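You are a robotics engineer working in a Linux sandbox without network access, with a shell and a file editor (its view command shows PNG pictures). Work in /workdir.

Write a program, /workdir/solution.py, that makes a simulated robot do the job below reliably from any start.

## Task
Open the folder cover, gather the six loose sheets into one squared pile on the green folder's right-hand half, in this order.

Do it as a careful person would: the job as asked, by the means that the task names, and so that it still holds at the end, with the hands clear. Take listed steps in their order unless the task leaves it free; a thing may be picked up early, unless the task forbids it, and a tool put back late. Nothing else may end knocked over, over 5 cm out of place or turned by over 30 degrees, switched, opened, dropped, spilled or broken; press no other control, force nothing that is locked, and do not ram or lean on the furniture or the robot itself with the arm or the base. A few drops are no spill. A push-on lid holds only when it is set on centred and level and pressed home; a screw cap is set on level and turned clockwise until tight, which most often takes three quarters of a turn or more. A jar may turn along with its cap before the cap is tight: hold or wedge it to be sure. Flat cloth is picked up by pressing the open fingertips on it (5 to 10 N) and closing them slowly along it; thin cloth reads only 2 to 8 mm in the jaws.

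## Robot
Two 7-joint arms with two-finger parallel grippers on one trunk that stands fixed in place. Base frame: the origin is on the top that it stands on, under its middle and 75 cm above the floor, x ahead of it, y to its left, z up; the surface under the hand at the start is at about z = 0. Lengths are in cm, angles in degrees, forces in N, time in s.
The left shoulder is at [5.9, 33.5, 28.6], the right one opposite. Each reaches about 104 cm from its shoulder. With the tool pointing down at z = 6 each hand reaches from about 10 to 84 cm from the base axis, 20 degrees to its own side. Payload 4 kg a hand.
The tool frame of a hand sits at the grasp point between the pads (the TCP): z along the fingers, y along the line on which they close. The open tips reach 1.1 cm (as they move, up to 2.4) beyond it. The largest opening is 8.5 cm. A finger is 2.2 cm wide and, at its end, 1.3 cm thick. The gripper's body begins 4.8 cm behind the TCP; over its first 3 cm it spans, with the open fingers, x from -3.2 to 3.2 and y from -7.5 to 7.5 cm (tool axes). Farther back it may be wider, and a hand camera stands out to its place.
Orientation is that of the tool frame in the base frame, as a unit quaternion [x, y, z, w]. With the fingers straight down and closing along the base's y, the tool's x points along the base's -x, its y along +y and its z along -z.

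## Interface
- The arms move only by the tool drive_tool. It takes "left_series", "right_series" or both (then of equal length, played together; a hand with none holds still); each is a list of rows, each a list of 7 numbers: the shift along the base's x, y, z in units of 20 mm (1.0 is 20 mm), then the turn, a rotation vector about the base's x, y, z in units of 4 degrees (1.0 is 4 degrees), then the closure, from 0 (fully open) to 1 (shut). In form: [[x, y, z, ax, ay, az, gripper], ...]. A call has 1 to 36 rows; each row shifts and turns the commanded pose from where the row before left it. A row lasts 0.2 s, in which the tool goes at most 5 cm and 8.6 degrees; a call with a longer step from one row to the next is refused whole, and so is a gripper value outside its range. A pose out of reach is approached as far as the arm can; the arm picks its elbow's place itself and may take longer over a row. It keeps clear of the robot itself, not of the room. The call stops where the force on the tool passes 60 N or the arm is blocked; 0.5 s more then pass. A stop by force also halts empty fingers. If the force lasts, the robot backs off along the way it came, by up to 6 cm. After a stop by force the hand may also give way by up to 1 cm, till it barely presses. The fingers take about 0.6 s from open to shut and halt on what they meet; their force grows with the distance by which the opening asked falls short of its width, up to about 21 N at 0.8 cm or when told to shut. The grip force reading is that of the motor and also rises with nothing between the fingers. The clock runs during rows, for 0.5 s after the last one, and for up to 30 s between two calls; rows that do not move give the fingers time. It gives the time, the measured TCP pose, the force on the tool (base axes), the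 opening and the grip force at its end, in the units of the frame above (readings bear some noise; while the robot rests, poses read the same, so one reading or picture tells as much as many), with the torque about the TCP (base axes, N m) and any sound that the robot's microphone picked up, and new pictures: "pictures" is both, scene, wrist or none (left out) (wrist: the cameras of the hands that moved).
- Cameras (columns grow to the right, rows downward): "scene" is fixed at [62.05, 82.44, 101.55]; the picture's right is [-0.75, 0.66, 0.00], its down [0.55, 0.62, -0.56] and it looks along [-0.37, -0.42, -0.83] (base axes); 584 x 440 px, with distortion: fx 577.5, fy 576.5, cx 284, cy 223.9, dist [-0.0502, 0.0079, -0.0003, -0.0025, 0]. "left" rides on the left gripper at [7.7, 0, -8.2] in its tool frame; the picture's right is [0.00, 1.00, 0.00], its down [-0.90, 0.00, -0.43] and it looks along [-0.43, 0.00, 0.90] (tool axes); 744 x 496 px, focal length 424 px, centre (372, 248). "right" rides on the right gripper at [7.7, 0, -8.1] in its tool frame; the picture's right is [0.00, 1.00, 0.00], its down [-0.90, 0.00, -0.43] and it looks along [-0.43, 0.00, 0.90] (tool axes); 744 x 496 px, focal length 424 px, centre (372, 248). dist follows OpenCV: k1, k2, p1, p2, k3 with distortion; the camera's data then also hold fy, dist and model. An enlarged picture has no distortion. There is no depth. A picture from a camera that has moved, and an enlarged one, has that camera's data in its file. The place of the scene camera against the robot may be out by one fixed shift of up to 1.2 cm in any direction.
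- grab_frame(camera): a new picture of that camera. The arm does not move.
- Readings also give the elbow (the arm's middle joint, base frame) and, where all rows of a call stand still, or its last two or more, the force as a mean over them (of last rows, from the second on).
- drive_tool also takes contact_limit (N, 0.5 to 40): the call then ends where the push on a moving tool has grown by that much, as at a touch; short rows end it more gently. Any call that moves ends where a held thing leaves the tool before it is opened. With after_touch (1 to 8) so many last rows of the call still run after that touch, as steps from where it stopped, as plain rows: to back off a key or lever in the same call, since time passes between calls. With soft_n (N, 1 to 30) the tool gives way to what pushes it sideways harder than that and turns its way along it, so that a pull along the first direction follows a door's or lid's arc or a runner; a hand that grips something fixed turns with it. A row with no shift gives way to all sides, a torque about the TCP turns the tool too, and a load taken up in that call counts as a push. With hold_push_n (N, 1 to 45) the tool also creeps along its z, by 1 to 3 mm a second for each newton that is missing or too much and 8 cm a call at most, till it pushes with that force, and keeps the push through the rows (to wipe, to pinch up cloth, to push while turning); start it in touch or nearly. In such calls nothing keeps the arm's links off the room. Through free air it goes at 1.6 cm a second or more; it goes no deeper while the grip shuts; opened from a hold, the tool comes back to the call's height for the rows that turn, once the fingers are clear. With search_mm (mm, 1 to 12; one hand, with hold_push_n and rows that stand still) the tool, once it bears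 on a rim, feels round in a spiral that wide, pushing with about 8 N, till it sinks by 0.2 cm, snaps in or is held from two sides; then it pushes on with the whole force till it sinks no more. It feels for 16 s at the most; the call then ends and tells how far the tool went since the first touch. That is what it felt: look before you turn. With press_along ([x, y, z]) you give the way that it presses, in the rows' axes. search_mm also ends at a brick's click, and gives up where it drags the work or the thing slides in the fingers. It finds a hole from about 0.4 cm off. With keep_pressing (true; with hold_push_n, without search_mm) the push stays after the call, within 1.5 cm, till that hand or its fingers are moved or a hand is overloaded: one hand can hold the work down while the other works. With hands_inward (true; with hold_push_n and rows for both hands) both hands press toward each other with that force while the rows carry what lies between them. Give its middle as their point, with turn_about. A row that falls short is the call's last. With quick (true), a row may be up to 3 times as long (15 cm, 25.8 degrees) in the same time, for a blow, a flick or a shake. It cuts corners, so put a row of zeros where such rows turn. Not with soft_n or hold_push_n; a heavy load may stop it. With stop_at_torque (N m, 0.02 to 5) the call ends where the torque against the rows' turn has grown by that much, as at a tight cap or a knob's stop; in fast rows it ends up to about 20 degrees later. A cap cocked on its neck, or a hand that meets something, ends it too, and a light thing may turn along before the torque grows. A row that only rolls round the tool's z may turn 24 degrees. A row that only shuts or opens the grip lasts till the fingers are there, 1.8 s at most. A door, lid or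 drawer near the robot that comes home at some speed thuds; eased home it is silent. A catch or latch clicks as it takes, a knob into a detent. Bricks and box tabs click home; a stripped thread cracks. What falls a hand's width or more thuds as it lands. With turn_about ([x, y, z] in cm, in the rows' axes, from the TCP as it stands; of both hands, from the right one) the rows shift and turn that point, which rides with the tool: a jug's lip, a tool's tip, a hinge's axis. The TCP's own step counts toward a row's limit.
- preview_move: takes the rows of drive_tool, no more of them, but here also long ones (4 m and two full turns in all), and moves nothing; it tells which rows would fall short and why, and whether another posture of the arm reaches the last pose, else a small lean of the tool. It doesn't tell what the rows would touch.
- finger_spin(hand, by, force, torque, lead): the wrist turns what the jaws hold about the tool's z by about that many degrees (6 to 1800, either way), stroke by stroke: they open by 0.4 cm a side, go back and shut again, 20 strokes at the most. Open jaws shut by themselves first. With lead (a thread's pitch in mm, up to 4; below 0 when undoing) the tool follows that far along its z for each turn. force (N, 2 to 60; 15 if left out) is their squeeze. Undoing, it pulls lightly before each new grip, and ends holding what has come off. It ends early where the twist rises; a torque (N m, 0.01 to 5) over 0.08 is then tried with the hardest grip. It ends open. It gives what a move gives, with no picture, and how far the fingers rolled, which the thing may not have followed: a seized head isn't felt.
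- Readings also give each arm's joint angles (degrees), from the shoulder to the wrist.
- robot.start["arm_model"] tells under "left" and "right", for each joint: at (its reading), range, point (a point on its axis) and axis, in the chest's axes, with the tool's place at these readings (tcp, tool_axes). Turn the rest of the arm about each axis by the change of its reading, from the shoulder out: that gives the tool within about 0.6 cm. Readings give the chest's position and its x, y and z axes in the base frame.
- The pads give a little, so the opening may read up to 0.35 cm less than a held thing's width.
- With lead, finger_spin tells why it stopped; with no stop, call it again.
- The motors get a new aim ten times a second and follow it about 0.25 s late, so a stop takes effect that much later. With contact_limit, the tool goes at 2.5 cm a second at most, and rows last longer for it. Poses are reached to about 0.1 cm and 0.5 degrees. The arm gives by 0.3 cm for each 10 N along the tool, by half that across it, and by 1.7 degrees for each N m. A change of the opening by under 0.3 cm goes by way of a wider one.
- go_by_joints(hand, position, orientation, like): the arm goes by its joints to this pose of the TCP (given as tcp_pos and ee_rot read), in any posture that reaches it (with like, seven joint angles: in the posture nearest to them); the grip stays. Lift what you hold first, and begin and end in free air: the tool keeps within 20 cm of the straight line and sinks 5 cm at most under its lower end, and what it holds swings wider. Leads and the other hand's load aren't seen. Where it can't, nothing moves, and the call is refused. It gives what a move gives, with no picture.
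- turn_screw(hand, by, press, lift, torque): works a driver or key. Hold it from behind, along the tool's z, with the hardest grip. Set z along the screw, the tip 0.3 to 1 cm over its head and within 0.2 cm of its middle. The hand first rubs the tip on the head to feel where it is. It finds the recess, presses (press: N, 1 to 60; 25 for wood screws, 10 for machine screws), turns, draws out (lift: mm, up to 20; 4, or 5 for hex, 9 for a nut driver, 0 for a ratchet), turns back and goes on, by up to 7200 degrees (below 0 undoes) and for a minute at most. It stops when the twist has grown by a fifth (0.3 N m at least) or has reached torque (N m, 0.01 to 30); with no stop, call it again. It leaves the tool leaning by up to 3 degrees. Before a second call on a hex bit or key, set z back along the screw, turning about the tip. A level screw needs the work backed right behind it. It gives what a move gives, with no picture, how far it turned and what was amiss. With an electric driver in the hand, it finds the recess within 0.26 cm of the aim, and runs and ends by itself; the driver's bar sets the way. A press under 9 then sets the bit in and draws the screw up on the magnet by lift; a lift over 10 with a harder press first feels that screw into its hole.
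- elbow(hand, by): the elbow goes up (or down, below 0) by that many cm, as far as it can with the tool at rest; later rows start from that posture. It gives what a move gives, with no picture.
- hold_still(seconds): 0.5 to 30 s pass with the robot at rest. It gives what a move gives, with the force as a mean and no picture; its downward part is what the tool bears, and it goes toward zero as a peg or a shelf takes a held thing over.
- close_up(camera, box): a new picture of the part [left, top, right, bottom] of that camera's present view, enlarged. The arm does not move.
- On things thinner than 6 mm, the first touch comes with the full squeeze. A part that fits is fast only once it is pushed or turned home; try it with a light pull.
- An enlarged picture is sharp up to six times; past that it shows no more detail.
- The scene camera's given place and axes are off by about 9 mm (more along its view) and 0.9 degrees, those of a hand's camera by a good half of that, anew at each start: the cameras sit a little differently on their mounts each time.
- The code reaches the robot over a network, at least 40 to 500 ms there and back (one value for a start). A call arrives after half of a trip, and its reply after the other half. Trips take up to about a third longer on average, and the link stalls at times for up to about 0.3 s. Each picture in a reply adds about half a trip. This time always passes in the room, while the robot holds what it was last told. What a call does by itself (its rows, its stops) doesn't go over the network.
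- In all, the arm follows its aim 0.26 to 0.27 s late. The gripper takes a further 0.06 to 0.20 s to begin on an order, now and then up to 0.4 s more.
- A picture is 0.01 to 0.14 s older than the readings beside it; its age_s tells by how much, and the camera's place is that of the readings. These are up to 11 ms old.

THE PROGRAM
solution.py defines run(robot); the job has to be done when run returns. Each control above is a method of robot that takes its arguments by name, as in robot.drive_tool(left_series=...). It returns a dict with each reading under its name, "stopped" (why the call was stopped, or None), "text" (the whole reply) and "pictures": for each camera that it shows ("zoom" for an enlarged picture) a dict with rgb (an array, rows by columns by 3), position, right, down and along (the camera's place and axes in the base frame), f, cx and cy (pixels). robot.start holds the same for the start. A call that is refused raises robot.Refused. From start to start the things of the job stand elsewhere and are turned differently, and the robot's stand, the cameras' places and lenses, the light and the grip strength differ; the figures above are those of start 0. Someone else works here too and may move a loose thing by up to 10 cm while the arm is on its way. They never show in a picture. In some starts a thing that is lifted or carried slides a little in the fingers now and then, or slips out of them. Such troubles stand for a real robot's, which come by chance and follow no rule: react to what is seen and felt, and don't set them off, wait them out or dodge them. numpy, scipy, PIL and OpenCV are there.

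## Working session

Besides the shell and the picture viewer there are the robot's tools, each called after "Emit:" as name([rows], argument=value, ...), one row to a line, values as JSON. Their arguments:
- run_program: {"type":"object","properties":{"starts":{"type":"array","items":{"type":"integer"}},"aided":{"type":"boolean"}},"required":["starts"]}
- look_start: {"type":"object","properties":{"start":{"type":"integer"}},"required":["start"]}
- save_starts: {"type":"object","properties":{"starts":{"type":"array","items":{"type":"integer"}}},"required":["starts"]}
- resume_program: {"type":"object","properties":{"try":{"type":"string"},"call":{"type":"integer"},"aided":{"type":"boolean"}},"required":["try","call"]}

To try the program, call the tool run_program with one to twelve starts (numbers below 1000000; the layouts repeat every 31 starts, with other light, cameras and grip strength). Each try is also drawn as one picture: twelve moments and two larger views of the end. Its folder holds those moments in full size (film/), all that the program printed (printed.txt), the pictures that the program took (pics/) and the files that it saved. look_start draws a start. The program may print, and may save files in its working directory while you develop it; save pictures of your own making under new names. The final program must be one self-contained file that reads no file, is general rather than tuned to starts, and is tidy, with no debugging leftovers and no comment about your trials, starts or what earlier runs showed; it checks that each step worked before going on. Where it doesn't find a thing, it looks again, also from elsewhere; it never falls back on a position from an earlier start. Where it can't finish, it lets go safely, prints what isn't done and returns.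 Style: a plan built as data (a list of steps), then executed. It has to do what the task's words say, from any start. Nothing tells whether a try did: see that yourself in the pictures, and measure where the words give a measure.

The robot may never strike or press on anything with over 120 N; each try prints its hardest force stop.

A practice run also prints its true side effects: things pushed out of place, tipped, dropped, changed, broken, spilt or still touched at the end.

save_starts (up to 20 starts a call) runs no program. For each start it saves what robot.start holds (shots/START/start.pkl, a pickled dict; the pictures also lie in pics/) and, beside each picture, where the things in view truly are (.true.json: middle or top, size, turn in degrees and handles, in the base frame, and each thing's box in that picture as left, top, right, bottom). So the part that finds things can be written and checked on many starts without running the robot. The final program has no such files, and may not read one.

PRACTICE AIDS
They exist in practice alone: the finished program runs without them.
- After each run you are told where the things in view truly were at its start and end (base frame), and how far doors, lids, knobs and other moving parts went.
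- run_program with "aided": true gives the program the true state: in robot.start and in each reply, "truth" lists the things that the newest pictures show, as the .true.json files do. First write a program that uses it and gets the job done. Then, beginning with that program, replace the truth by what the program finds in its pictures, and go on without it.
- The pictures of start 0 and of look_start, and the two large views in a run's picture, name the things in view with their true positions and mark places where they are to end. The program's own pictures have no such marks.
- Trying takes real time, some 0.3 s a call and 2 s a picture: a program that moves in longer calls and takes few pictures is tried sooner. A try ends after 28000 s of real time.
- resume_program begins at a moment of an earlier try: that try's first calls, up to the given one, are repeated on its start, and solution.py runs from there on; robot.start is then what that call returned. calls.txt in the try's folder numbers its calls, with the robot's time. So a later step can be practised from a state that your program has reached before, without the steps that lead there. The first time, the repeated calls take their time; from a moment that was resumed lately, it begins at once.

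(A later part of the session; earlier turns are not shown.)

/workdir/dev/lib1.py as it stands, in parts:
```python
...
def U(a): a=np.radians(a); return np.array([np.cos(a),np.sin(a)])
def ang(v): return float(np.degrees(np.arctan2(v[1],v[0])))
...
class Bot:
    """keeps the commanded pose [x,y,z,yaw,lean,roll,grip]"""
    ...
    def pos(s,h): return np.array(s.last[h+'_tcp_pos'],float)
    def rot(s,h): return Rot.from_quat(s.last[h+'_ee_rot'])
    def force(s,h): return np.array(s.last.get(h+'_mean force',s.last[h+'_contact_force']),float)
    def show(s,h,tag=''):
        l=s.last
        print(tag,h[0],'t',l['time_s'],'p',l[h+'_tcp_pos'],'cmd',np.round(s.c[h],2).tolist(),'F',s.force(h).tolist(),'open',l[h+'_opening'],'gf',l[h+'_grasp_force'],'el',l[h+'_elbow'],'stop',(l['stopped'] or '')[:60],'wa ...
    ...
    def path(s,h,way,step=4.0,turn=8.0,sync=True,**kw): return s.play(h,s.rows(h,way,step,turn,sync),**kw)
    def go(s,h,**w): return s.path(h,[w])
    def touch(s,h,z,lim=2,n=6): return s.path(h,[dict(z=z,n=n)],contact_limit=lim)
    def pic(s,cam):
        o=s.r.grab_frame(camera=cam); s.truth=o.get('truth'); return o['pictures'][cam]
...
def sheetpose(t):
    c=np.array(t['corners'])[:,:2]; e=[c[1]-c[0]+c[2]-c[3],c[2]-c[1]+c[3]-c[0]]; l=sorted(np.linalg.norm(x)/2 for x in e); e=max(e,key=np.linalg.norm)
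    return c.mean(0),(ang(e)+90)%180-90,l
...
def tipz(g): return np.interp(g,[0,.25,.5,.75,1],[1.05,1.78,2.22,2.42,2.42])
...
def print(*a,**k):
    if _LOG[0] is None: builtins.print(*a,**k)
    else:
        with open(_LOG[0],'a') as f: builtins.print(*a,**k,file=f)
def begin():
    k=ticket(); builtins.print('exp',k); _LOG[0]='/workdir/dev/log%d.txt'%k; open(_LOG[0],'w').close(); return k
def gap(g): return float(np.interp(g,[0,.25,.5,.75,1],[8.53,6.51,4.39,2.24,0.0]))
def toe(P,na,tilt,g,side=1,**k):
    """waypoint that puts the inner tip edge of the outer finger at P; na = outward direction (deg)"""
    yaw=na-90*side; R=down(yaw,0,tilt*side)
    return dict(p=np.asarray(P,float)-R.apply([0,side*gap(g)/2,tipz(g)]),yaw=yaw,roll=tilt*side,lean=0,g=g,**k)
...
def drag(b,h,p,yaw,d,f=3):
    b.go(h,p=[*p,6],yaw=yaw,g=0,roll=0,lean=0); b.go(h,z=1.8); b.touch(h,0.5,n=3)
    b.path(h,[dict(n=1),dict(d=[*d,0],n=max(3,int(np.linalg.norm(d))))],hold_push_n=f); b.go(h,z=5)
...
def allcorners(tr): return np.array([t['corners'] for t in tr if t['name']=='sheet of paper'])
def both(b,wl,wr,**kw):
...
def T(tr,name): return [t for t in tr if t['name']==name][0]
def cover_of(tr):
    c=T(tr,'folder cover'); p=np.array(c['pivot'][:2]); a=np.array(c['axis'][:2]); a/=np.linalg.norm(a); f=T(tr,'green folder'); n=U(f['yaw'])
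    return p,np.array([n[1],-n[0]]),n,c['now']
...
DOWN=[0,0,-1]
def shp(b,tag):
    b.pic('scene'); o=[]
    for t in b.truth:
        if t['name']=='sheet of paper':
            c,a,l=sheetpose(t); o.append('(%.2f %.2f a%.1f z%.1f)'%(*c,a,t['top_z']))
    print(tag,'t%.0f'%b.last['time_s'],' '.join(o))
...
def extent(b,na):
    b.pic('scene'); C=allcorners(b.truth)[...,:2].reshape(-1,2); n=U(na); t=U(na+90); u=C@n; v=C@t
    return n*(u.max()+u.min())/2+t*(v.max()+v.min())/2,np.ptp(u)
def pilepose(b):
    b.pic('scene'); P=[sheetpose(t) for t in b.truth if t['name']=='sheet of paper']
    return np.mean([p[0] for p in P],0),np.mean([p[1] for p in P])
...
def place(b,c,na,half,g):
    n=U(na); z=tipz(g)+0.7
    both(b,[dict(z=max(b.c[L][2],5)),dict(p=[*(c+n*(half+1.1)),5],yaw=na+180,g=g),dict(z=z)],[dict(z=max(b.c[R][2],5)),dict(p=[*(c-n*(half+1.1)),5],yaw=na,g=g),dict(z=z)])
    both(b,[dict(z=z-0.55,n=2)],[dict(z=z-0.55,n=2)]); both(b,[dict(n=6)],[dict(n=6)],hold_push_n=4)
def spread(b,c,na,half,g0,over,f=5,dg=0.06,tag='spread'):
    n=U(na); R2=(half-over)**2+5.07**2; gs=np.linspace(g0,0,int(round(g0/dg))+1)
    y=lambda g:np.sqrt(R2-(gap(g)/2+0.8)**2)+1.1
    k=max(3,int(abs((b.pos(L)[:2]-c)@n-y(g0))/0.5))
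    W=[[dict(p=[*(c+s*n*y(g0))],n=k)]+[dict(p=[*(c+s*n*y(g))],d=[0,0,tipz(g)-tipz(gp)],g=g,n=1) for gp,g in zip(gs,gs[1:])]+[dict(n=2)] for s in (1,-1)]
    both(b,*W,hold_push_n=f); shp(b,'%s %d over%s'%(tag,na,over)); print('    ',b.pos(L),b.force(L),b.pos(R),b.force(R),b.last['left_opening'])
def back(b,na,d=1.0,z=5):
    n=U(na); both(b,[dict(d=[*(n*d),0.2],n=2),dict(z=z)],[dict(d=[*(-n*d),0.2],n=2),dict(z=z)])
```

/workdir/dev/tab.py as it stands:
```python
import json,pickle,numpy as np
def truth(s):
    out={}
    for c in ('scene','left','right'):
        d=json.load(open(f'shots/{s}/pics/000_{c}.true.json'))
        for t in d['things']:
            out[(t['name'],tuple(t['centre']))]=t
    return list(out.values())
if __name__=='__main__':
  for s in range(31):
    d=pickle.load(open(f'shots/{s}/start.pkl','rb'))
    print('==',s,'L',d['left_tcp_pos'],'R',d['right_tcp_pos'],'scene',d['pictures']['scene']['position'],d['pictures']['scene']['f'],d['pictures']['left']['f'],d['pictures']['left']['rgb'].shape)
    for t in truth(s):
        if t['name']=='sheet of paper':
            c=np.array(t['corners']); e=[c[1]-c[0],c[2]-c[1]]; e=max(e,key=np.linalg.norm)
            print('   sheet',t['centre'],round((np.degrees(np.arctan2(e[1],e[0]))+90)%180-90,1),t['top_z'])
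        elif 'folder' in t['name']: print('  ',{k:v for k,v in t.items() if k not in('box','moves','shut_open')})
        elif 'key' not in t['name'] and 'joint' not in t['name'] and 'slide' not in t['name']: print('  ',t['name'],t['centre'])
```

```bash
cd /workdir; cat runs/015_start27/solution.py | head -80; echo ------; cat runs/014_start27/solution.py | head -70; python3 dev/tab.py | grep -E "==|green" | sed -E "s/scene.*//; s/'name': 'green folder', //; s/'size[^]]*\], //; s/'tilt.*//" | paste - - 
```

```text
exec(open('/workdir/dev/lib1.py').read())
def backstop(b,robot,trials):
    b.go(L,p=[35,55,25],yaw=0)
    for tilt,over in trials:
        b.pic('scene'); p,a,n,now=cover_of(b.truth); na=ang(n)
        b.go(R,p=[*(p-n*1.6),10],yaw=na+180); b.go(R,z=1.8); b.touch(R,0.5,n=3)
        b.path(R,[dict(n=4)],hold_push_n=5,keep_pressing=True)
        E=p+n*24.3; h=L; g=0.75
        b.path(h,[toe([*(E+n*1.0),5],na,tilt,g)]); b.path(h,[toe([*(E+n*1.0),0.6+0.8*np.sin(np.radians(tilt))],na,tilt,g)]); b.touch(h,b.c[h][2]-1.2,lim=1.5,n=4)
        b.path(h,[dict(n=4),dict(d=[*(-n*(1.4+over)),0],n=12),dict(n=2)],hold_push_n=2,press_along=DOWN); st(b,'tilt %d in'%tilt); print('FR',b.force(R))
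        pic=b.pic(h); zoom_at(b.r,h,pic,[*(E-n*0.5+a*1.5),0.3],4)
        b.path(h,[dict(d=[*(-n*0.1),1.0],n=6),dict(n=2)]); st(b,'   up')
        if T(b.truth,'folder cover')['now']>1:
            P=b.pos(h)+b.rot(h).apply([0,gap(g)/2,tipz(g)])
            b.path(h,[toe(P+[*(-n*0.3),0.5],na,35,g,n=6),toe(P+[*(-n*2),1.0],na,45,g,n=6)]); st(b,'   under'); b.pic(h)
            b.go(R,d=[*(-n*1),5]); b.go(R,p=[30,-5,30])
            b.go(h,d=[*(-n*2),6]); st(b,'   higher'); b.go(h,d=[*(n*6),0]); st(b,'   away'); robot.hold_still(seconds=2); st(b,'later'); return
        b.go(h,d=[*(n*2),4]); b.go(R,d=[*(-n*1),5])
def squeeze(b,robot,amp):
    b.go(L,p=[35,35,30],yaw=-90)
    b.go(R,p=[42,-20,25],yaw=-90); drag(b,R,[46,-31],-97,[-1,3.5]); shp(b,'dragged')
    C=allcorners(b.truth); yl=C[...,1].max()+1.8
    both(b,[dict(p=[41,yl,5],yaw=-90)],[dict(p=[42,-34.6,5],yaw=-90)])
    b.go(L,z=1.7); b.touch(L,0.5,n=3); b.go(R,z=1.7); b.touch(R,0.5,n=3)
    d=(yl+34.6-2.2-26)/2
    both(b,[dict(n=1),dict(d=[0,-d,0],n=20)],[dict(n=1),dict(d=[0,d,0],n=20)],hold_push_n=3); shp(b,'squeezed'); unclamp(b,90)
    b.go(R,p=[20,-15,8]); c,w=extent(b,0); drag(b,L,c,-90,np.array([39,0])-c,f=4); shp(b,'centred'); b.go(L,p=[55,5,8])
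    c,w=extent(b,0); clamp(b,c,0,w+1.5); jog(b,0,33.5,0.7,3); unclamp(b,0)
    c,a=pilepose(b); corners(b,c,a,1,0,5,[(1.5,amp,3),(0.7,amp,3),(0.2,amp*0.6,3)])
    c,a=pilepose(b); corners(b,c,a,1,0.5,2,[(0.3,amp*0.6,3),(0.0,amp*0.4,3)])
    shp(b,'end'); b.go(L,z=25); b.pic(L)
def run(robot):
    b=Bot(robot); x=T(b.truth,'green folder')['centre'][0]
    k={31.5:0,31.1:1,32.6:2,28.5:3}[x]; setlog(k)
    if k==0: backstop(b,robot,[(8,0.4),(12,0.6),(4,0.6)])
    if k==1: backstop(b,robot,[(14,0.4),(0,0.5),(18,0.5)])
    if k==2: squeeze(b,robot,0.7)
    if k==3: squeeze(b,robot,0.0)
------
exec(open('/workdir/dev/lib1.py').read())
def lift(b,E,na,tilt,slope,over=0.6,g=0.75):
    h='left'; n=U(na)
    b.path(h,[toe([*(E+n*1.0),5],na,tilt,g)]); b.path(h,[toe([*(E+n*1.0),0.6+0.8*np.sin(np.radians(tilt))],na,tilt,g)]); b.touch(h,b.c[h][2]-1.2,lim=1.5,n=4)
    b.path(h,[dict(n=4),dict(d=[*(-n*(1+over)),0],n=10)],hold_push_n=3,press_along=DOWN); st(b,'tilt %d in'%tilt)
    p=b.pic(h); zoom_at(b.r,h,p,[*E,0.6],4)
    b.path(h,[dict(d=[*(-n*slope*0.8),0.8],n=6),dict(d=[*(-n*0.8),1.2],n=4)]); st(b,'   up')
    if T(b.truth,'folder cover')['now']>1:
        b.pic(h); b.go(h,d=[*(n*3),0]); st(b,'   away')
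    b.go(h,d=[*(n*2),4])
def ear(b,robot,probe,trials):
    park(b); h='left'
    p,a,n,now=cover_of(b.truth); C=p+n*24.3-a*15.4; dg=(n-a)/2**.5
    b.go(h,p=[*C,25],yaw=ang(dg)-90)
    for off in probe:
        b.go(h,p=[*(C-dg*off),5],yaw=ang(dg)-90,g=1); b.go(h,z=3.9); b.touch(h,2,lim=1,n=10); b.path(h,[dict(n=4)],hold_push_n=1.5); b.show(h,'ear %s'%off); b.go(h,z=6)
    for tilt,slope in trials:
        b.pic('scene'); p,a,n,now=cover_of(b.truth); C=p+n*24.3-a*15.4; dg=(n-a)/2**.5
        lift(b,C-dg*0.5,ang(dg),tilt,slope)
L,R='left','right'
def clamp(b,c,na,gap0):
    n=U(na)
    both(b,[dict(z=8),dict(p=[*(c+n*(gap0/2+1.1)),8],yaw=na+180),dict(z=1.8)],[dict(z=8),dict(p=[*(c-n*(gap0/2+1.1)),8],yaw=na),dict(z=1.8)])
    b.touch(L,0.5,n=3); b.touch(R,0.5,n=3)
def jog(b,na,gapto,amp,cyc,share=0.5):
    n=U(na); t=U(na+90); d=((b.pos(L)-b.pos(R))[:2]@n-2.2-gapto)/(4*cyc); sg=[1,-1,-1,1]*cyc
    both(b,[dict(d=[*(t*amp*s-n*d*share),0],n=2) for s in sg],[dict(d=[*(-t*amp*s+n*d*(1-share)),0],n=2) for s in sg],hold_push_n=3); shp(b,'jog %d %s'%(na,gapto))
def unclamp(b,na):
    n=U(na); both(b,[dict(d=[*n,0.3]),dict(z=8)],[dict(d=[*-n,0.3]),dict(z=8)])
def extent(b,na):
    b.pic('scene'); C=allcorners(b.truth)[...,:2].reshape(-1,2); n=U(na); t=U(na+90); u=C@n; v=C@t
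    return n*(u.max()+u.min())/2+t*(v.max()+v.min())/2,np.ptp(u)
def squeeze(b,robot,amp):
    b.go(L,p=[35,35,30],yaw=-90)
    b.go(R,p=[42,-20,25],yaw=-90); drag(b,R,[46,-31],-97,[-1,3.5]); shp(b,'dragged')
    C=allcorners(b.truth); yl=C[...,1].max()+1.8
    both(b,[dict(p=[41,yl,5],yaw=-90)],[dict(p=[42,-34.6,5],yaw=-90)])
    b.go(L,z=1.7); b.touch(L,0.5,n=3); b.go(R,z=1.7); b.touch(R,0.5,n=3)
    d=(yl+34.6-2.2-28)/2
    both(b,[dict(n=1),dict(d=[0,-d,0],n=20)],[dict(n=1),dict(d=[0,d,0],n=20)],hold_push_n=3); shp(b,'squeezed'); unclamp(b,90)
    b.go(R,p=[20,-15,8]); c,w=extent(b,0); drag(b,L,c,-90,np.array([38,0])-c,f=4); shp(b,'centred'); b.go(L,p=[55,5,8])
    for na,gaps in ((0,(32,)),(90,(23,)),(0,(30.6,)),(90,(21.8,21.2)),(0,(29.9,))):
        c,w=extent(b,na); clamp(b,c,na,w+1.5)
        for gp in gaps: jog(b,na,gp,amp,3)
        unclamp(b,na)
    shp(b,'end'); b.go(L,z=25); b.pic(L)
def swivel(b,robot):
    print(robot.start['arm_model']['right']); b.go(L,p=[30,55,30],yaw=-90)
    def sh(t): print(t,b.pos(R),b.last['right_joint angles'],b.last['right_elbow'],b.last['stopped'])
    b.go(R,p=[33,10,35],yaw=0); sh('a')
    b.last=robot.go_by_joints(hand=R,position=[33,10,35],orientation=list(down(0).as_quat()),like=[90,50,-55,85,45,80,140]); sh('joints'); b.dirty[R]=True
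    for p in ([33,10,25],[37,5,8],[37,5,8],[37,15,8],[37,0,8],[22,12,8],[37,5,8],[37,30,8],[37,5,8]):
        b.go(R,p=p); sh('row')
    b.go(R,yaw=-90); sh('yaw'); b.go(R,yaw=-180); sh('yaw'); b.go(R,yaw=-270,raw=1); sh('yaw')
    b.last=robot.hold_still(seconds=5); sh('still')
def run(robot):
    b=Bot(robot); x=T(b.truth,'green folder')['centre'][0]
    k={22.5:0,32.2:1,32.6:2,31.5:3,22.3:4}[x]; setlog(k)
    if k==0: ear(b,robot,(7,2.8,1.3,-0.2),[(58,1),(50,1)])
    if k==1: ear(b,robot,(),[(54,1),(44,1),(34,1)])
    if k==2: squeeze(b,robot,0.7)
    if k==3: squeeze(b,robot,0.0)
    if k==4: swivel(b,robot)
== 0 L [32.9, 43.24, 47.2] R [37.33, 4.67, 38.55] 	   {'centre': [22.3, 60.6, 0.3], 'yaw': 154.0, 
== 1 L [16.97, 66.22, 41.97] R [36.88, 7.32, 35.27] 	   {'centre': [23.1, 63.7, 0.3], 'yaw': -163.0, 
== 2 L [33.01, 49.79, 38.79] R [37.49, 3.11, 40.22] 	   {'centre': [28.4, 65.2, 0.3], 'yaw': 147.0, 
== 3 L [31.79, 33.2, 42.04] R [37.64, 0.73, 35.1] 	   {'centre': [29.3, 63.3, 0.3], 'yaw': 155.0, 
== 4 L [36.13, 45.81, 44.27] R [37.24, 4.43, 40.38] 	   {'centre': [34.8, 66.3, 0.3], 'yaw': -25.0, 
== 5 L [16.77, 66.22, 37.5] R [37.36, 4.65, 44.85] 	   {'centre': [27.7, 67.4, 0.3], 'yaw': -58.0, 
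== 6 L [30.99, 33.98, 42.95] R [37.56, 0.2, 35.2] 	   {'centre': [32.1, 37.8, 0.3], 'yaw': 149.0, 
== 7 L [33.07, 42.98, 46.57] R [45.19, 8.46, 35.11] 	   {'centre': [32.6, 69.6, 0.3], 'yaw': -78.0, 
== 8 L [24.71, 28.36, 47.29] R [37.51, 3.18, 41.3] 	   {'centre': [31.8, 66.5, 0.3], 'yaw': 72.0, 
== 9 L [30.33, 45.1, 46.91] R [37.18, 5.9, 35.3] 	   {'centre': [31.5, 40.8, 0.3], 'yaw': 90.0, 
== 10 L [30.81, 44.75, 41.1] R [37.28, 5.44, 35.24] 	   {'centre': [28.5, 40.8, 0.3], 'yaw': 178.0, 
== 11 L [16.87, 66.27, 41.91] R [37.39, 5.3, 48.18] 	   {'centre': [28.6, 66.6, 0.3], 'yaw': 127.0, 
== 12 L [29.7, 45.64, 43.15] R [37.56, 1.22, 45.16] 	   {'centre': [26.2, 63.3, 0.3], 'yaw': -46.0, 
== 13 L [38.65, 49.35, 38.17] R [37.54, 2.21, 35.21] 	   {'centre': [32.2, 40.1, 0.3], 'yaw': 45.0, 
== 14 L [16.79, 66.29, 38.1] R [37.6, 0.48, 46.55] 	   {'centre': [24.4, 62.9, 0.3], 'yaw': -128.0, 
== 15 L [40.22, 48.09, 40.03] R [37.24, 5.04, 35.13] 	   {'centre': [35.0, 43.5, 0.3], 'yaw': 112.0, 
== 16 L [34.59, 52.29, 37.88] R [37.01, 7.26, 35.22] 	   {'centre': [31.1, 40.6, 0.3], 'yaw': -171.0, 
== 17 L [35.34, 52.15, 39.24] R [37.33, 4.59, 44.38] 	   {'centre': [32.6, 66.5, 0.3], 'yaw': -159.0, 
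== 18 L [39.75, 48.48, 40.59] R [36.87, 7.46, 35.15] 	   {'centre': [27.7, 61.5, 0.3], 'yaw': -150.0, 
== 19 L [30.49, 34.47, 43.03] R [37.15, 5.87, 35.3] 	   {'centre': [33.2, 35.4, 0.3], 'yaw': -140.0, 
== 20 L [6.2, 67.7, 39.27] R [36.93, 7.13, 35.14] 	   {'centre': [21.2, 70.9, 0.3], 'yaw': -101.0, 
== 21 L [25.12, 27.89, 46.86] R [45.81, 3.41, 37.97] 	   {'centre': [37.3, 66.6, 0.3], 'yaw': 3.0, 
== 22 L [37.87, 49.64, 42.56] R [45.92, 1.36, 39.54] 	   {'centre': [26.8, 63.0, 0.3], 'yaw': -76.0, 
== 23 L [17.15, 66.22, 43.27] R [37.43, 3.2, 40.52] 	   {'centre': [32.4, 61.2, 0.3], 'yaw': -86.0, 
== 24 L [30.01, 45.24, 46.04] R [37.43, 3.0, 41.23] 	   {'centre': [28.7, 68.2, 0.3], 'yaw': -109.0, 
== 25 L [17.02, 66.22, 42.04] R [37.59, 0.23, 44.75] 	   {'centre': [22.5, 59.3, 0.3], 'yaw': -91.0, 
== 26 L [32.21, 43.71, 47.53] R [37.39, 4.53, 35.19] 	   {'centre': [31.8, 36.4, 0.3], 'yaw': -74.0, 
== 27 L [32.61, 43.52, 43.1] R [37.61, 1.49, 44.36] 	   {'centre': [32.6, 41.8, 0.3], 'yaw': -82.0, 
== 28 L [42.35, 46.38, 40.16] R [37.14, 5.77, 35.37] 	   {'centre': [31.1, 38.2, 0.3], 'yaw': 96.0, 
== 29 L [37.28, 50.35, 39.68] R [37.56, 1.01, 44.74] 	   {'centre': [33.0, 67.0, 0.3], 'yaw': -157.0, 
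== 30 L [30.17, 45.23, 46.4] R [37.36, 4.75, 47.14] 	   {'centre': [27.8, 65.0, 0.3], 'yaw': -121.0, 
```

```bash
cd /workdir; cat >> dev/lib1.py <<'EOF'
def fol(b,tag):
    b.pic('scene'); c=T(b.truth,'folder cover'); f=T(b.truth,'green folder'); print(tag,'t%.0f'%b.last['time_s'],'cover',c['now'],c['pivot'],'base',f['centre'],f['yaw'],f['tilt'],'FL',b.force(L),'FR',b.force(R))
def arc(p,n,a,u,r,phi): return np.array([*(p+a*u+n*r*np.cos(np.radians(phi))),0.3+r*np.sin(np.radians(phi))])
def open_cover(b,tilt=10,g=0.5,over=0.4):
    b.pic('scene'); p,a,n,now=cover_of(b.truth); na=ang(n); a=U(na+90); u=-7
    both(b,[dict(z=12),dict(p=[*(p-n*1.6+a*u),10],yaw=na,g=0),dict(z=1.8)],[dict(z=12),toe([*(p+n*25.3+a*u),8],na,tilt,g,-1)])
    b.touch(L,0.5,n=3); b.path(L,[dict(n=4)],hold_push_n=5,keep_pressing=True)
    E=p+n*24.3+a*u; h=R
    b.path(h,[toe([*(E+n*1.0),0.6+0.8*np.sin(np.radians(tilt))],na,tilt,g,-1)]); b.touch(h,b.c[h][2]-1.2,lim=1.5,n=4)
    b.path(h,[dict(n=4),dict(d=[*(-n*(1.4+over)),0],n=12),dict(n=2)],hold_push_n=2,press_along=DOWN); fol(b,'in')
    b.path(h,[dict(d=[*(-n*0.1),1.0],n=6),dict(n=2)]); fol(b,'up')
    if T(b.truth,'folder cover')['now']<1:
        b.go(h,d=[*(n*2),4]); b.go(L,d=[*(-n*1),5]); return False
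    P=b.pos(h)+b.rot(h).apply([0,-gap(g)/2,tipz(g)])
    b.path(h,[toe(P+[*(-n*0.2),0.5],na,35,g,-1,n=6),toe(arc(p,n,a,u,23,5),na,45,g,-1,n=6),toe(arc(p,n,a,u,22.5,15),na,45,g,-1,n=3)]); fol(b,'under')
    b.path(L,[dict(d=[*(-n*1),3]),dict(p=[*(p-n*6+a*9),20]),dict(p=[*(p-n*2+a*9),34],yaw=na-90,g=0.3)]); fol(b,'released')
    b.path(h,[toe(arc(p,n,a,u,22.2,f),na,45,g,-1) for f in range(20,71,5)]); fol(b,'70')
    def mid(r,f,t,g): return dict(p=arc(p,n,a,9,r,f),yaw=na-90,roll=t,g=g)
    b.path(L,[mid(31,70,20,0.3),mid(23.5,70,20,0.3),mid(23.5,70,20,0.55),dict(n=2)]); fol(b,'straddled'); b.pic(L)
    b.path(h,[dict(d=[*(n*3.5),3.5]),dict(p=[*(p+n*40+a*u),20],roll=0,yaw=na+90,g=0)]); fol(b,'R away')
    b.path(L,[mid(23.5,f,np.interp(f,[70,90,150],[20,0,-45]),0.55) for f in range(75,156,5)]); fol(b,'155')
    b.path(L,[toe(arc(p,n,a,9,22.5,f),na+180,45,0.55,-1) for f in (163,168,172,175,177,178)]); fol(b,'178')
    b.path(L,[dict(d=[*(-n*3),0],n=6),dict(d=[*(-n*1),8]),dict(roll=0)]); fol(b,'open')
    return True
def press2(b,c,al,half=11,off=-4.5):
    return [np.array([*(c+U(al)*s*half+U(al+90)*off)]) for s in (1,-1)]
def hold_folder(b,q,yaw):
    b.path(L,[dict(z=8),dict(p=[*q,8],yaw=yaw,g=0,roll=0),dict(z=2)]); b.touch(L,0.5,n=4); b.path(L,[dict(n=4)],hold_push_n=8,keep_pressing=True); b.show(L,'holding')
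def rel(b,tag):
    b.pic('scene'); f=T(b.truth,'green folder'); c0=np.array(f['centre'][:2]); a=U(f['yaw']+90); v=U(f['yaw']+180); o=[]
    for t in b.truth:
        if t['name']=='sheet of paper':
            c,al,l=sheetpose(t); o.append('(%.2f %.2f a%.1f z%.1f-%.1f)'%((c-c0)@a,(c-c0)@v,(al-f['yaw'])%180-90,np.array(t['corners'])[:,2].min(),t['top_z']))
    print(tag,'t%.0f'%b.last['time_s'],'F',f['centre'][:2],f['yaw'],' '.join(o))
EOF
cat > solution.py <<'EOF'
exec(open('/workdir/dev/lib1.py').read())
def gather(b):
    b.go(L,p=[35,35,30],yaw=-90)
    b.go(R,p=[42,-20,25],yaw=-90); drag(b,R,[46,-31],-97,[-1,3.5]); shp(b,'dragged')
    C=allcorners(b.truth); yl=C[...,1].max()+1.8
    both(b,[dict(p=[41,yl,5],yaw=-90)],[dict(p=[41,-34.6,5],yaw=-90)])
    b.go(L,z=1.7); b.touch(L,0.5,n=3); b.go(R,z=1.7); b.touch(R,0.5,n=3)
    d=(yl+34.6-2.2-26)/2
    both(b,[dict(n=1),dict(d=[0,-d+4,0],n=20)],[dict(n=1),dict(d=[0,d+4,0],n=20)],hold_push_n=3); shp(b,'squeezed'); c=(b.pos(L)+b.pos(R))[:2]/2; back(b,90)
    return c
def square(b,c,g0=0.6,over=0.1):
    place(b,c,90,14,g0); spread(b,c,90,10.5,g0,over); back(b,90,1.5); shp(b,'free')
    b.go(R,p=[20,-15,8]); c,w=extent(b,0); drag(b,L,c,-90,np.array([38,3])-c,f=4); shp(b,'centred'); b.go(L,p=[55,5,8])
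    c,w=extent(b,0); place(b,c,0,w/2+1,0)
    both(b,[dict(p=c+[16.7,0],n=12)],[dict(p=c-[16.7,0],n=12)],hold_push_n=3); shp(b,'x'); back(b,0)
    place(b,c,0,16.8,g0); spread(b,c,0,14.85,g0,over); back(b,0)
    c,w=extent(b,90); place(b,c,90,w/2+1.5,g0); spread(b,c,90,10.5,g0,over); back(b,90); shp(b,'free')
def transfer(b,k):
    c,al=pilepose(b); f=T(b.truth,'green folder'); fy=f['yaw']; a=U(fy+90); v=U(fy+180); F0=np.array(f['centre'][:2]); E=F0-v*12.25
    ql,qr=press2(b,c,al)
    both(b,[dict(z=8),dict(p=[*ql,8],yaw=al+180,g=0),dict(z=2.0)],[dict(z=8),dict(p=[*qr,8],yaw=al,g=0),dict(z=2.0)])
    both(b,[dict(n=6)],[dict(n=6)],hold_push_n=4); rel(b,'pressed')
    def carry(poses,tag):
        wl,wr=[],[]
        for u,ov,alpha,half,n in poses:
            al=fy+90+alpha; ql,qr=press2(b,E+a*u+v*(ov-10.5),al,half)
            wl.append(dict(p=ql,yaw=al+180,n=n)); wr.append(dict(p=qr,yaw=al,n=n))
        both(b,wl,wr,hold_push_n=4); rel(b,tag); print('   ',b.force(L),b.force(R),b.last['stopped'])
    def lift(): both(b,[dict(z=8)],[dict(z=8)]); rel(b,'lifted')
    def fence_to(v1):
        c,al=pilepose(b); b.path(R,[dict(z=8),dict(p=[*(c-v*12.4),8],yaw=fy+180,g=0),dict(z=1.8)]); b.touch(R,0.5,n=3)
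        v0=(b.pos(R)[:2]-E)@v
        for vv in np.linspace(v0,v1-1.1,4)[1:]:
            b.path(R,[dict(n=1),dict(p=E+v*vv,n=6)],hold_push_n=3); rel(b,'fence'); print('   ',b.force(R))
        b.path(R,[dict(d=[*(-v),0.2]),dict(z=8)]); rel(b,'fenced')
    def pdrag(off,parts):
        c,al=pilepose(b); b.path(R,[dict(z=8),dict(p=[*(c+v*off),8],yaw=fy+180,g=0),dict(z=2.2)]); b.touch(R,0.5,n=3)
        for i in range(parts):
            b.path(R,[dict(n=2),dict(d=[*((F0-c)/parts),0],n=5)],hold_push_n=3); rel(b,'pdrag'); print('   ',b.force(R))
        b.go(R,z=8); rel(b,'dragged')
    hq=F0+v*17+a*6
    if k==0:
        carry([(0,-1.5,0,11,12)],'near'); lift(); hold_folder(b,hq,fy); fence_to(-14)
    else:
        alpha=[0,12,6,12][k]; h=10.7
        carry([(11,-2.5,alpha,11,14)],'near'); carry([(11,-2.5,alpha,h,5),(11,-2.5,alpha,h,2)],'arched'); b.pic(L)
        carry([(11,4,alpha,h,8)],'corner'); carry([(0,7,0,h,14)],'aligned'); carry([(0,7,0,11,5)],'flat')
        if k==1: carry([(0,11,0,11,6)],'on'); carry([(0,15,0,11,6)],'on')
        lift(); hold_folder(b,hq,fy)
        if k==3: fence_to(0.0); pdrag(0,1)
        else: pdrag(-6,4)
    both(b,[dict(z=25)],[dict(z=20),dict(p=[30,-10,30])]); rel(b,'end'); b.pic(L)
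def run(robot):
    b=Bot(robot); k=begin()
    c=gather(b)
    for tilt,g in [[(10,0.5),(10,0.75)],[(12,0.25),(10,0.75)],[(7,0.5),(10,0.75)],[(14,0.5),(10,0.75)]][k]:
        if open_cover(b,tilt,g): break
    else: return
    both(b,[dict(p=[40,30,15],yaw=-90)],[dict(p=[40,-15,15],yaw=-90)])
    square(b,c); transfer(b,k)
EOF
echo -n 0 > dev/counter
```

```text
(no output)
```

Emit:
run_program(starts=[27,58,89,120], aided=true)

```text
start 27: the program crashed; ended at 69 s after 44 calls; force stops 0; side effects: folder cover is still touched; picture: runs/019_start27/film.png
truly, at the start (base frame, cm): folder cover middle [32.6, 42.4, 0.4], turned to -0.3 degrees (shut 0.0, open 180.0); sheet of paper middle [42.8, 11.5, 0.0]; sheet of paper middle [46.6, -3.3, 0.0]; sheet of paper middle [47.9, -24.7, 0.0]; sheet of paper middle [48.2, -14.6, 0.1]; sheet of paper middle [38.0, 3.5, 0.1]; sheet of paper middle [37.9, -17.2, 0.1]; green folder middle [32.6, 41.8, 0.3], turned -82.0 degrees; left monitor screen middle [63.5, 45.4, 25.3], turned to 0.0 degrees (shut 0.0, open 12.0); left monitor tilt joint middle [66.5, 45.6, 26.2], turned to 1.7 degrees (shut -5.0, open 22.0); left monitor height slide middle [69.2, 46.1, 26.3], slid to 4.82 (shut 0.0, open 10.0)
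truly, at the end (base frame, cm): folder cover middle [29.5, 65.5, 0.7], turned to 176.8 degrees (shut 0.0, open 180.0); sheet of paper middle [44.0, 1.4, 0.1]; sheet of paper middle [45.6, -2.0, 0.1]; sheet of paper middle [45.5, 2.4, 0.1]; sheet of paper middle [34.2, 2.8, 0.1]; sheet of paper middle [35.7, -1.7, 0.2]; green folder middle [32.6, 41.8, 0.3], turned -83.0 degrees; left mouse right button middle [64.0, 27.6, 2.2], slid to -0.0 (shut 0.0, open 0.1); left mouse wheel middle [65.0, 26.3, 1.9], turned to 0.0 degrees (shut 0.0, open 360.0); left mouse left button middle [66.6, 26.0, 2.2], slid to -0.0 (shut 0.0, open 0.1); space key middle [70.1, 16.1, 4.1], slid to -0.0 (shut 0.0, open 0.3); left computer mouse middle [66.8, 29.0, 1.6], turned -123.0 degrees; alt key middle [70.1, 23.1, 4.1], slid to -0.0 (shut 0.0, open 0.3)
truly, parts that move: folder cover turns from 0 (shut) to 180 (open) degrees: -0.3 at the start, -0.3 to -0.3 on the way, -0.3 at the end; left monitor screen turns from 0 (shut) to 12 (open) degrees: 0 at the start, 0 to 0 on the way, 0 at the end; left monitor tilt joint turns from -5 (shut) to 22 (open) degrees: 1.7 at the start, 1.7 to 1.7 on the way, 1.7 at the end; left monitor height slide slides from 0 (shut) to 100 (open) mm: 48.2 at the start, 48.2 to 48.2 on the way, 48.2 at the end; left monitor dimmer key slides from 0 (shut) to 2 (open) mm: -0 at the start, -0 to -0 on the way, -0 at the end; left monitor brighter key slides from 0 (shut) to 2 (open) mm: -0 at the start, -0 to -0 on the way, -0 at the end; left mouse right button slides from 0 (shut) to 1 (open) mm: -0 at the start, -0 to -0 on the way, -0 at the end; left mouse wheel turns from 0 (shut) to 360 (open) degrees: 0 at the start, 0 to 0 on the way, 0 at the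 end
exp 0
Traceback (most recent call last):
  File "solution.py", line 59, in run
    both(b,[dict(p=[40,30,15],yaw=-90)],[dict(p=[40,-15,15],yaw=-90)])
    ~~~~^^^^^^^^^^^^^^^^^^^^^^^^^^^^^^^^^^^^^^^^^^^^^^^^^^^^^^^^^^^^^^
  File "<string>", line 122, in both
Refused: row 1 steps farther than a row can; nothing moved

start 58: the program crashed; ended at 73 s after 44 calls; force stops 0; side effects: folder cover is still touched; picture: runs/019_start58/film.png
truly, at the start (base frame, cm): folder cover middle [32.6, 42.4, 0.4], turned to -0.3 degrees (shut 0.0, open 180.0); sheet of paper middle [42.8, 11.5, 0.0]; sheet of paper middle [46.6, -3.3, 0.0]; sheet of paper middle [47.9, -24.7, 0.0]; sheet of paper middle [48.2, -14.6, 0.1]; sheet of paper middle [38.0, 3.5, 0.1]; sheet of paper middle [37.9, -17.2, 0.1]; green folder middle [32.6, 41.8, 0.3], turned -82.0 degrees; left monitor screen middle [63.5, 45.4, 25.3], turned to 0.0 degrees (shut 0.0, open 12.0); left monitor tilt joint middle [66.5, 45.6, 26.2], turned to 1.7 degrees (shut -5.0, open 22.0); left monitor height slide middle [69.2, 46.1, 26.3], slid to 4.82 (shut 0.0, open 10.0)
truly, at the end (base frame, cm): folder cover middle [29.6, 65.5, 0.7], turned to 176.8 degrees (shut 0.0, open 180.0); sheet of paper middle [45.7, -2.2, 0.1]; sheet of paper middle [46.0, 2.7, 0.1]; sheet of paper middle [34.4, 3.2, 0.1]; sheet of paper middle [35.8, -1.9, 0.2]; green folder middle [32.6, 41.7, 0.3], turned -83.0 degrees; left mouse right button middle [64.0, 27.6, 2.2], slid to -0.0 (shut 0.0, open 0.1); sym key middle [70.1, 6.6, 4.1], slid to -0.0 (shut 0.0, open 0.3); left computer mouse middle [66.8, 29.0, 1.6], turned -123.0 degrees; menu key middle [70.1, 4.2, 4.1], slid to -0.0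 (shut 0.0, open 0.3)
truly, parts that move: folder cover turns from 0 (shut) to 180 (open) degrees: -0.3 at the start, -0.3 to -0.3 on the way, -0.3 at the end; left monitor screen turns from 0 (shut) to 12 (open) degrees: 0 at the start, 0 to 0 on the way, 0 at the end; left monitor tilt joint turns from -5 (shut) to 22 (open) degrees: 1.7 at the start, 1.7 to 1.7 on the way, 1.7 at the end; left monitor height slide slides from 0 (shut) to 100 (open) mm: 48.2 at the start, 48.2 to 48.2 on the way, 48.2 at the end; left monitor dimmer key slides from 0 (shut) to 2 (open) mm: -0 at the start, -0 to -0 on the way, -0 at the end; left monitor power key slides from 0 (shut) to 2 (open) mm: -0 at the start, -0 to -0 on the way, -0 at the end; left mouse right button slides from 0 (shut) to 1 (open) mm: -0 at the start, -0 to -0 on the way, -0 at the end; left mouse wheel turns from 0 (shut) to 360 (open) degrees: 0 at the start, 0 to 0 on the way, 0 at the end
exp 1
Traceback (most recent call last):
  File "solution.py", line 59, in run
    both(b,[dict(p=[40,30,15],yaw=-90)],[dict(p=[40,-15,15],yaw=-90)])
    ~~~~^^^^^^^^^^^^^^^^^^^^^^^^^^^^^^^^^^^^^^^^^^^^^^^^^^^^^^^^^^^^^^
  File "<string>", line 122, in both
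Refused: row 1 steps farther than a row can; nothing moved

start 89: the program crashed; ended at 14 s after 9 calls; force stops 0; side effects: none; picture: runs/019_start89/film.png
truly, at the start (base frame, cm): folder cover middle [32.6, 42.4, 0.4], turned to -0.3 degrees (shut 0.0, open 180.0); sheet of paper middle [42.8, 11.5, 0.0]; sheet of paper middle [46.6, -3.3, 0.0]; sheet of paper middle [47.9, -24.7, 0.0]; sheet of paper middle [48.2, -14.6, 0.1]; sheet of paper middle [38.0, 3.5, 0.1]; sheet of paper middle [37.9, -17.2, 0.1]; green folder middle [32.6, 41.8, 0.3], turned -82.0 degrees; left monitor power key middle [62.6, 22.7, 12.5], slid to -0.0 (shut 0.0, open 0.2); left monitor brighter key middle [62.4, 25.3, 12.5], slid to -0.0 (shut 0.0, open 0.2); left monitor dimmer key middle [62.3, 27.5, 12.5], slid to -0.0 (shut 0.0, open 0.2); left monitor screen middle [63.5, 45.4, 25.3], turned to 0.0 degrees (shut 0.0, open 12.0); left monitor tilt joint middle [66.5, 45.6, 26.2], turned to 1.7 degrees (shut -5.0, open 22.0)
truly, at the end (base frame, cm): folder cover middle [32.6, 42.4, 0.4], turned to -0.3 degrees (shut 0.0, open 180.0); sheet of paper middle [42.2, 13.9, 0.0]; sheet of paper middle [45.9, -0.8, 0.0]; sheet of paper middle [46.9, -21.2, 0.0]; sheet of paper middle [47.5, -12.1, 0.1]; sheet of paper middle [37.3, 6.0, 0.1]; sheet of paper middle [37.2, -14.6, 0.1]; green folder middle [32.6, 41.8, 0.3], turned -82.0 degrees; right mouse right button middle [49.4, -46.3, 3.3], slid to -0.0 (shut 0.0, open 0.1); right mouse cord middle [37.0, -46.4, 1.3]; right computer mouse middle [51.9, -48.0, 2.7], turned 178.0 degrees; right mouse left button middle [49.3, -49.4, 3.3], slid to -0.0 (shut 0.0, open 0.1); right monitor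 middle [43.2, -46.9, 17.3], turned 177.0 degrees; right monitor screen middle [42.0, -44.8, 25.2], turned to 1.6 degrees (shut 0.0, open 12.0); keypad enter key middle [71.0, -12.5, 3.9], slid to -0.0 (shut 0.0, open 0.3); keypad dot key middle [70.1, -10.6, 4.1], slid to -0.0 (shut 0.0, open 0.3)
truly, parts that move: folder cover turns from 0 (shut) to 180 (open) degrees: -0.3 at the start, -0.3 to -0.3 on the way, -0.3 at the end; left monitor power key slides from 0 (shut) to 2 (open) mm: -0 at the start, -0 to -0 on the way, -0 at the end; left monitor brighter key slides from 0 (shut) to 2 (open) mm: -0 at the start, -0 to -0 on the way, -0 at the end; left monitor dimmer key slides from 0 (shut) to 2 (open) mm: -0 at the start, -0 to -0 on the way, -0 at the end; left monitor screen turns from 0 (shut) to 12 (open) degrees: 0 at the start, 0 to 0 on the way, 0 at the end; left monitor tilt joint turns from -5 (shut) to 22 (open) degrees: 1.7 at the start, 1.7 to 1.7 on the way, 1.7 at the end; left monitor height slide slides from 0 (shut) to 100 (open) mm: 48.2 at the start, 48.2 to 48.2 on the way, 48.2 at the end; left mouse right button slides from 0 (shut) to 1 (open) mm: -0 at the start, -0 to -0 on the way, -0 at the end
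exp 2
Traceback (most recent call last):
  File "solution.py", line 55, in run
    c=gather(b)
  File "solution.py", line 6, in gather
    both(b,[dict(p=[41,yl,5],yaw=-90)],[dict(p=[41,-34.6,5],yaw=-90)])
    ~~~~^^^^^^^^^^^^^^^^^^^^^^^^^^^^^^^^^^^^^^^^^^^^^^^^^^^^^^^^^^^^^^
  File "<string>", line 122, in both
Refused: row 1 steps farther than a row can; nothing moved

start 120: the program crashed; ended at 68 s after 44 calls; force stops 0; side effects: folder cover is still touched; picture: runs/019_start120/film.png
truly, at the start (base frame, cm): folder cover middle [32.6, 42.4, 0.4], turned to -0.3 degrees (shut 0.0, open 180.0); sheet of paper middle [42.8, 11.5, 0.0]; sheet of paper middle [46.6, -3.3, 0.0]; sheet of paper middle [47.9, -24.7, 0.0]; sheet of paper middle [48.2, -14.6, 0.1]; sheet of paper middle [38.0, 3.5, 0.1]; sheet of paper middle [37.9, -17.2, 0.1]; green folder middle [32.6, 41.8, 0.3], turned -82.0 degrees; left monitor screen middle [63.5, 45.4, 25.3], turned to 0.0 degrees (shut 0.0, open 12.0); left monitor tilt joint middle [66.5, 45.6, 26.2], turned to 1.7 degrees (shut -5.0, open 22.0); left monitor height slide middle [69.2, 46.1, 26.3], slid to 4.82 (shut 0.0, open 10.0)
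truly, at the end (base frame, cm): folder cover middle [29.7, 65.7, 0.9], turned to 175.8 degrees (shut 0.0, open 180.0); sheet of paper middle [44.0, 1.6, 0.1]; sheet of paper middle [45.7, -1.5, 0.1]; sheet of paper middle [45.6, 2.7, 0.1]; sheet of paper middle [33.8, 3.1, 0.1]; sheet of paper middle [35.6, -1.1, 0.2]; green folder middle [32.6, 41.9, 0.3], turned -83.0 degrees; left mouse right button middle [64.0, 27.6, 2.2], slid to -0.0 (shut 0.0, open 0.1); left mouse wheel middle [65.0, 26.3, 1.9], turned to 0.0 degrees (shut 0.0, open 360.0); left mouse left button middle [66.6, 26.0, 2.2], slid to -0.0 (shut 0.0, open 0.1); space key middle [70.1, 16.1, 4.1], slid to -0.0 (shut 0.0, open 0.3); right alt key middle [70.1, 9.0, 4.1], slid to -0.0 (shut 0.0, open 0.3); sym key middle [70.1, 6.6, 4.1], slid to -0.0 (shut 0.0, open 0.3); left computer mouse middle [66.8, 29.0, 1.6], turned -123.0 degrees; menu key middle [70.1, 4.2, 4.1], slid to -0.0 (shut 0.0, open 0.3); alt key middle [70.1, 23.1, 4.1], slid to -0.0 (shut 0.0, open 0.3)
truly, parts that move: folder cover turns from 0 (shut) to 180 (open) degrees: -0.3 at the start, -0.3 to -0.3 on the way, -0.3 at the end; left monitor screen turns from 0 (shut) to 12 (open) degrees: 0 at the start, 0 to 0 on the way, 0 at the end; left monitor tilt joint turns from -5 (shut) to 22 (open) degrees: 1.7 at the start, 1.7 to 1.7 on the way, 1.7 at the end; left monitor height slide slides from 0 (shut) to 100 (open) mm: 48.2 at the start, 48.2 to 48.2 on the way, 48.2 at the end; left monitor dimmer key slides from 0 (shut) to 2 (open) mm: -0 at the start, -0 to -0 on the way, -0 at the end; left monitor brighter key slides from 0 (shut) to 2 (open) mm: -0 at the start, -0 to -0 on the way, -0 at the end; left monitor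 power key slides from 0 (shut) to 2 (open) mm: -0 at the start, -0 to -0 on the way, -0 at the end; left mouse right button slides from 0 (shut) to 1 (open) mm: -0 at the start, -0 to -0 on the way, -0 at the end
exp 3
Traceback (most recent call last):
  File "solution.py", line 59, in run
    both(b,[dict(p=[40,30,15],yaw=-90)],[dict(p=[40,-15,15],yaw=-90)])
    ~~~~^^^^^^^^^^^^^^^^^^^^^^^^^^^^^^^^^^^^^^^^^^^^^^^^^^^^^^^^^^^^^^
  File "<string>", line 122, in both
Refused: row 1 steps farther than a row can; nothing moved
```

```bash
cd /workdir; cat dev/log0.txt | cut -c1-400; echo; cat dev/log2.txt | cut -c1-400;  echo; cat dev/log3.txt dev/log1.txt | cut -c1-200 | grep -E "^(in|up|under)"
```

```text
dragged t13 (42.62 12.95 a8.7 z0.1) (46.22 -1.85 a11.4 z0.1) (47.00 -21.17 a-7.1 z0.1) (47.70 -12.70 a1.9 z0.1) (37.70 5.05 a1.4 z0.2) (37.35 -15.20 a1.9 z0.2)
squeezed t25 (40.85 2.80 a0.0 z0.1) (43.98 1.45 a18.9 z0.6) (45.60 -1.95 a0.2 z0.4) (45.53 2.40 a12.2 z0.6) (34.20 2.75 a-0.2 z0.8) (35.75 -1.70 a12.7 z0.8)
in t40 cover -0.3 [31.0, 54.4, 0.3] base [32.6, 42.2, 0.3] -82.0 0 FL [-0.94  0.99  4.52] FR [ 0.82 -4.56  2.32]
up t42 cover 1.5 [31.0, 54.4, 0.3] base [32.6, 42.2, 0.3] -82.0 0 FL [-1.    1.66  5.85] FR [ 1.29 -4.75 -0.04]
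under t46 cover 16.6 [31.0, 54.5, 0.3] base [32.8, 42.4, 0.3] -82.0 0 FL [-1.4  4.1  5.3] FR [ 0.6 -0.3 -0.7]
released t51 cover 16.6 [30.9, 54.5, 0.3] base [32.7, 42.3, 0.3] -82.0 0 FL [ 0.6 -0.4  0.1] FR [-0.8 -0.1 -0.6]
70 t54 cover 67.8 [31.0, 54.8, 0.3] base [32.7, 42.6, 0.3] -82.0 0 FL [ 0.  -0.9  0. ] FR [ 0.  -0.1  0. ]
straddled t57 cover 67.8 [31.0, 54.8, 0.3] base [32.7, 42.6, 0.3] -82.0 0 FL [-0.18  0.34 -0.02] FR [0.02 0.14 0.08]
R away t61 cover 62.4 [31.0, 54.7, 0.3] base [32.7, 42.6, 0.3] -82.0 0 FL [-0.9 -0.1  0.1] FR [0.6 0.4 0.6]
155 t65 cover 156.3 [31.0, 54.6, 0.3] base [32.7, 42.5, 0.3] -82.0 0 FL [-0.6  0.1 -0.6] FR [-0.3 -0.3 -0.7]
178 t67 cover 172.5 [31.0, 54.1, 0.3] base [32.6, 41.9, 0.3] -83.0 0 FL [ 0.2  1.3 -0.1] FR [ 0.2 -0.3  0.3]
SHORT left 8.4 44.3 [36.55 79.14  4.01] [  36.2   81.6   12.1 -172.     0.     0.     0.6] ['left hand out of reach, approached as far as the arm can: row 5 (row 5: joint 6 at its end (1 is at the shoulder); short by 0.7 cm and 0.0 degrees)']
open t69 cover 176.8 [31.0, 54.0, 0.3] base [32.6, 41.8, 0.3] -83.0 0 FL [ 0.  -0.3  0.5] FR [-0.2 -0.7 -0.1]

SHORT left 3.1 17.1 [34.   34.93 32.92] [ 35.   35.   30.  -90.    0.   -0.1   0. ] ['left hand out of reach, approached as far as the arm can: row 10 (row 10: joint 6, 7 at its end (1 is at the shoulder); short by 0.3 cm and 2.0 degrees)']
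dragged t13 (42.20 13.90 a9.1 z0.1) (45.90 -0.80 a11.8 z0.1) (46.85 -21.15 a-7.1 z0.1) (47.45 -12.07 a2.2 z0.1) (37.35 6.05 a1.7 z0.2) (37.15 -14.60 a2.3 z0.2)

in t38 cover -0.3 [31.1, 54.5, 0.3] base [32.7, 42.4, 0.3] -83.0 0 FL [-1.63  2.5   5.28] FR [ 1.91 -4.63  2.39]
up t41 cover 1.5 [31.1, 54.6, 0.3] base [32.7, 42.4, 0.3] -83.0 0 FL [-2.04  2.92  6.08] FR [ 1.75 -4.99 -0.18]
under t45 cover 16.3 [31.1, 54.7, 0.3] base [32.8, 42.5, 0.3] -82.0 0 FL [-0.9  4.1  5.4] FR [ 0.4 -0.1  0. ]
in t42 cover -0.3 [31.1, 54.4, 0.3] base [32.7, 42.2, 0.3] -82.0 0 FL [-2.18  3.19  4.88] FR [ 2.03 -6.37  2.98]
up t44 cover 1.4 [31.1, 54.5, 0.3] base [32.7, 42.3, 0.3] -82.0 0 FL [-1.62  4.12  5.18] FR [ 2.01 -6.21 -0.2 ]
under t48 cover 17.9 [31.1, 54.4, 0.3] base [32.8, 42.3, 0.3] -82.0 0 FL [0.6 3.  5.6] FR [0.4 0.1 0. ]
```

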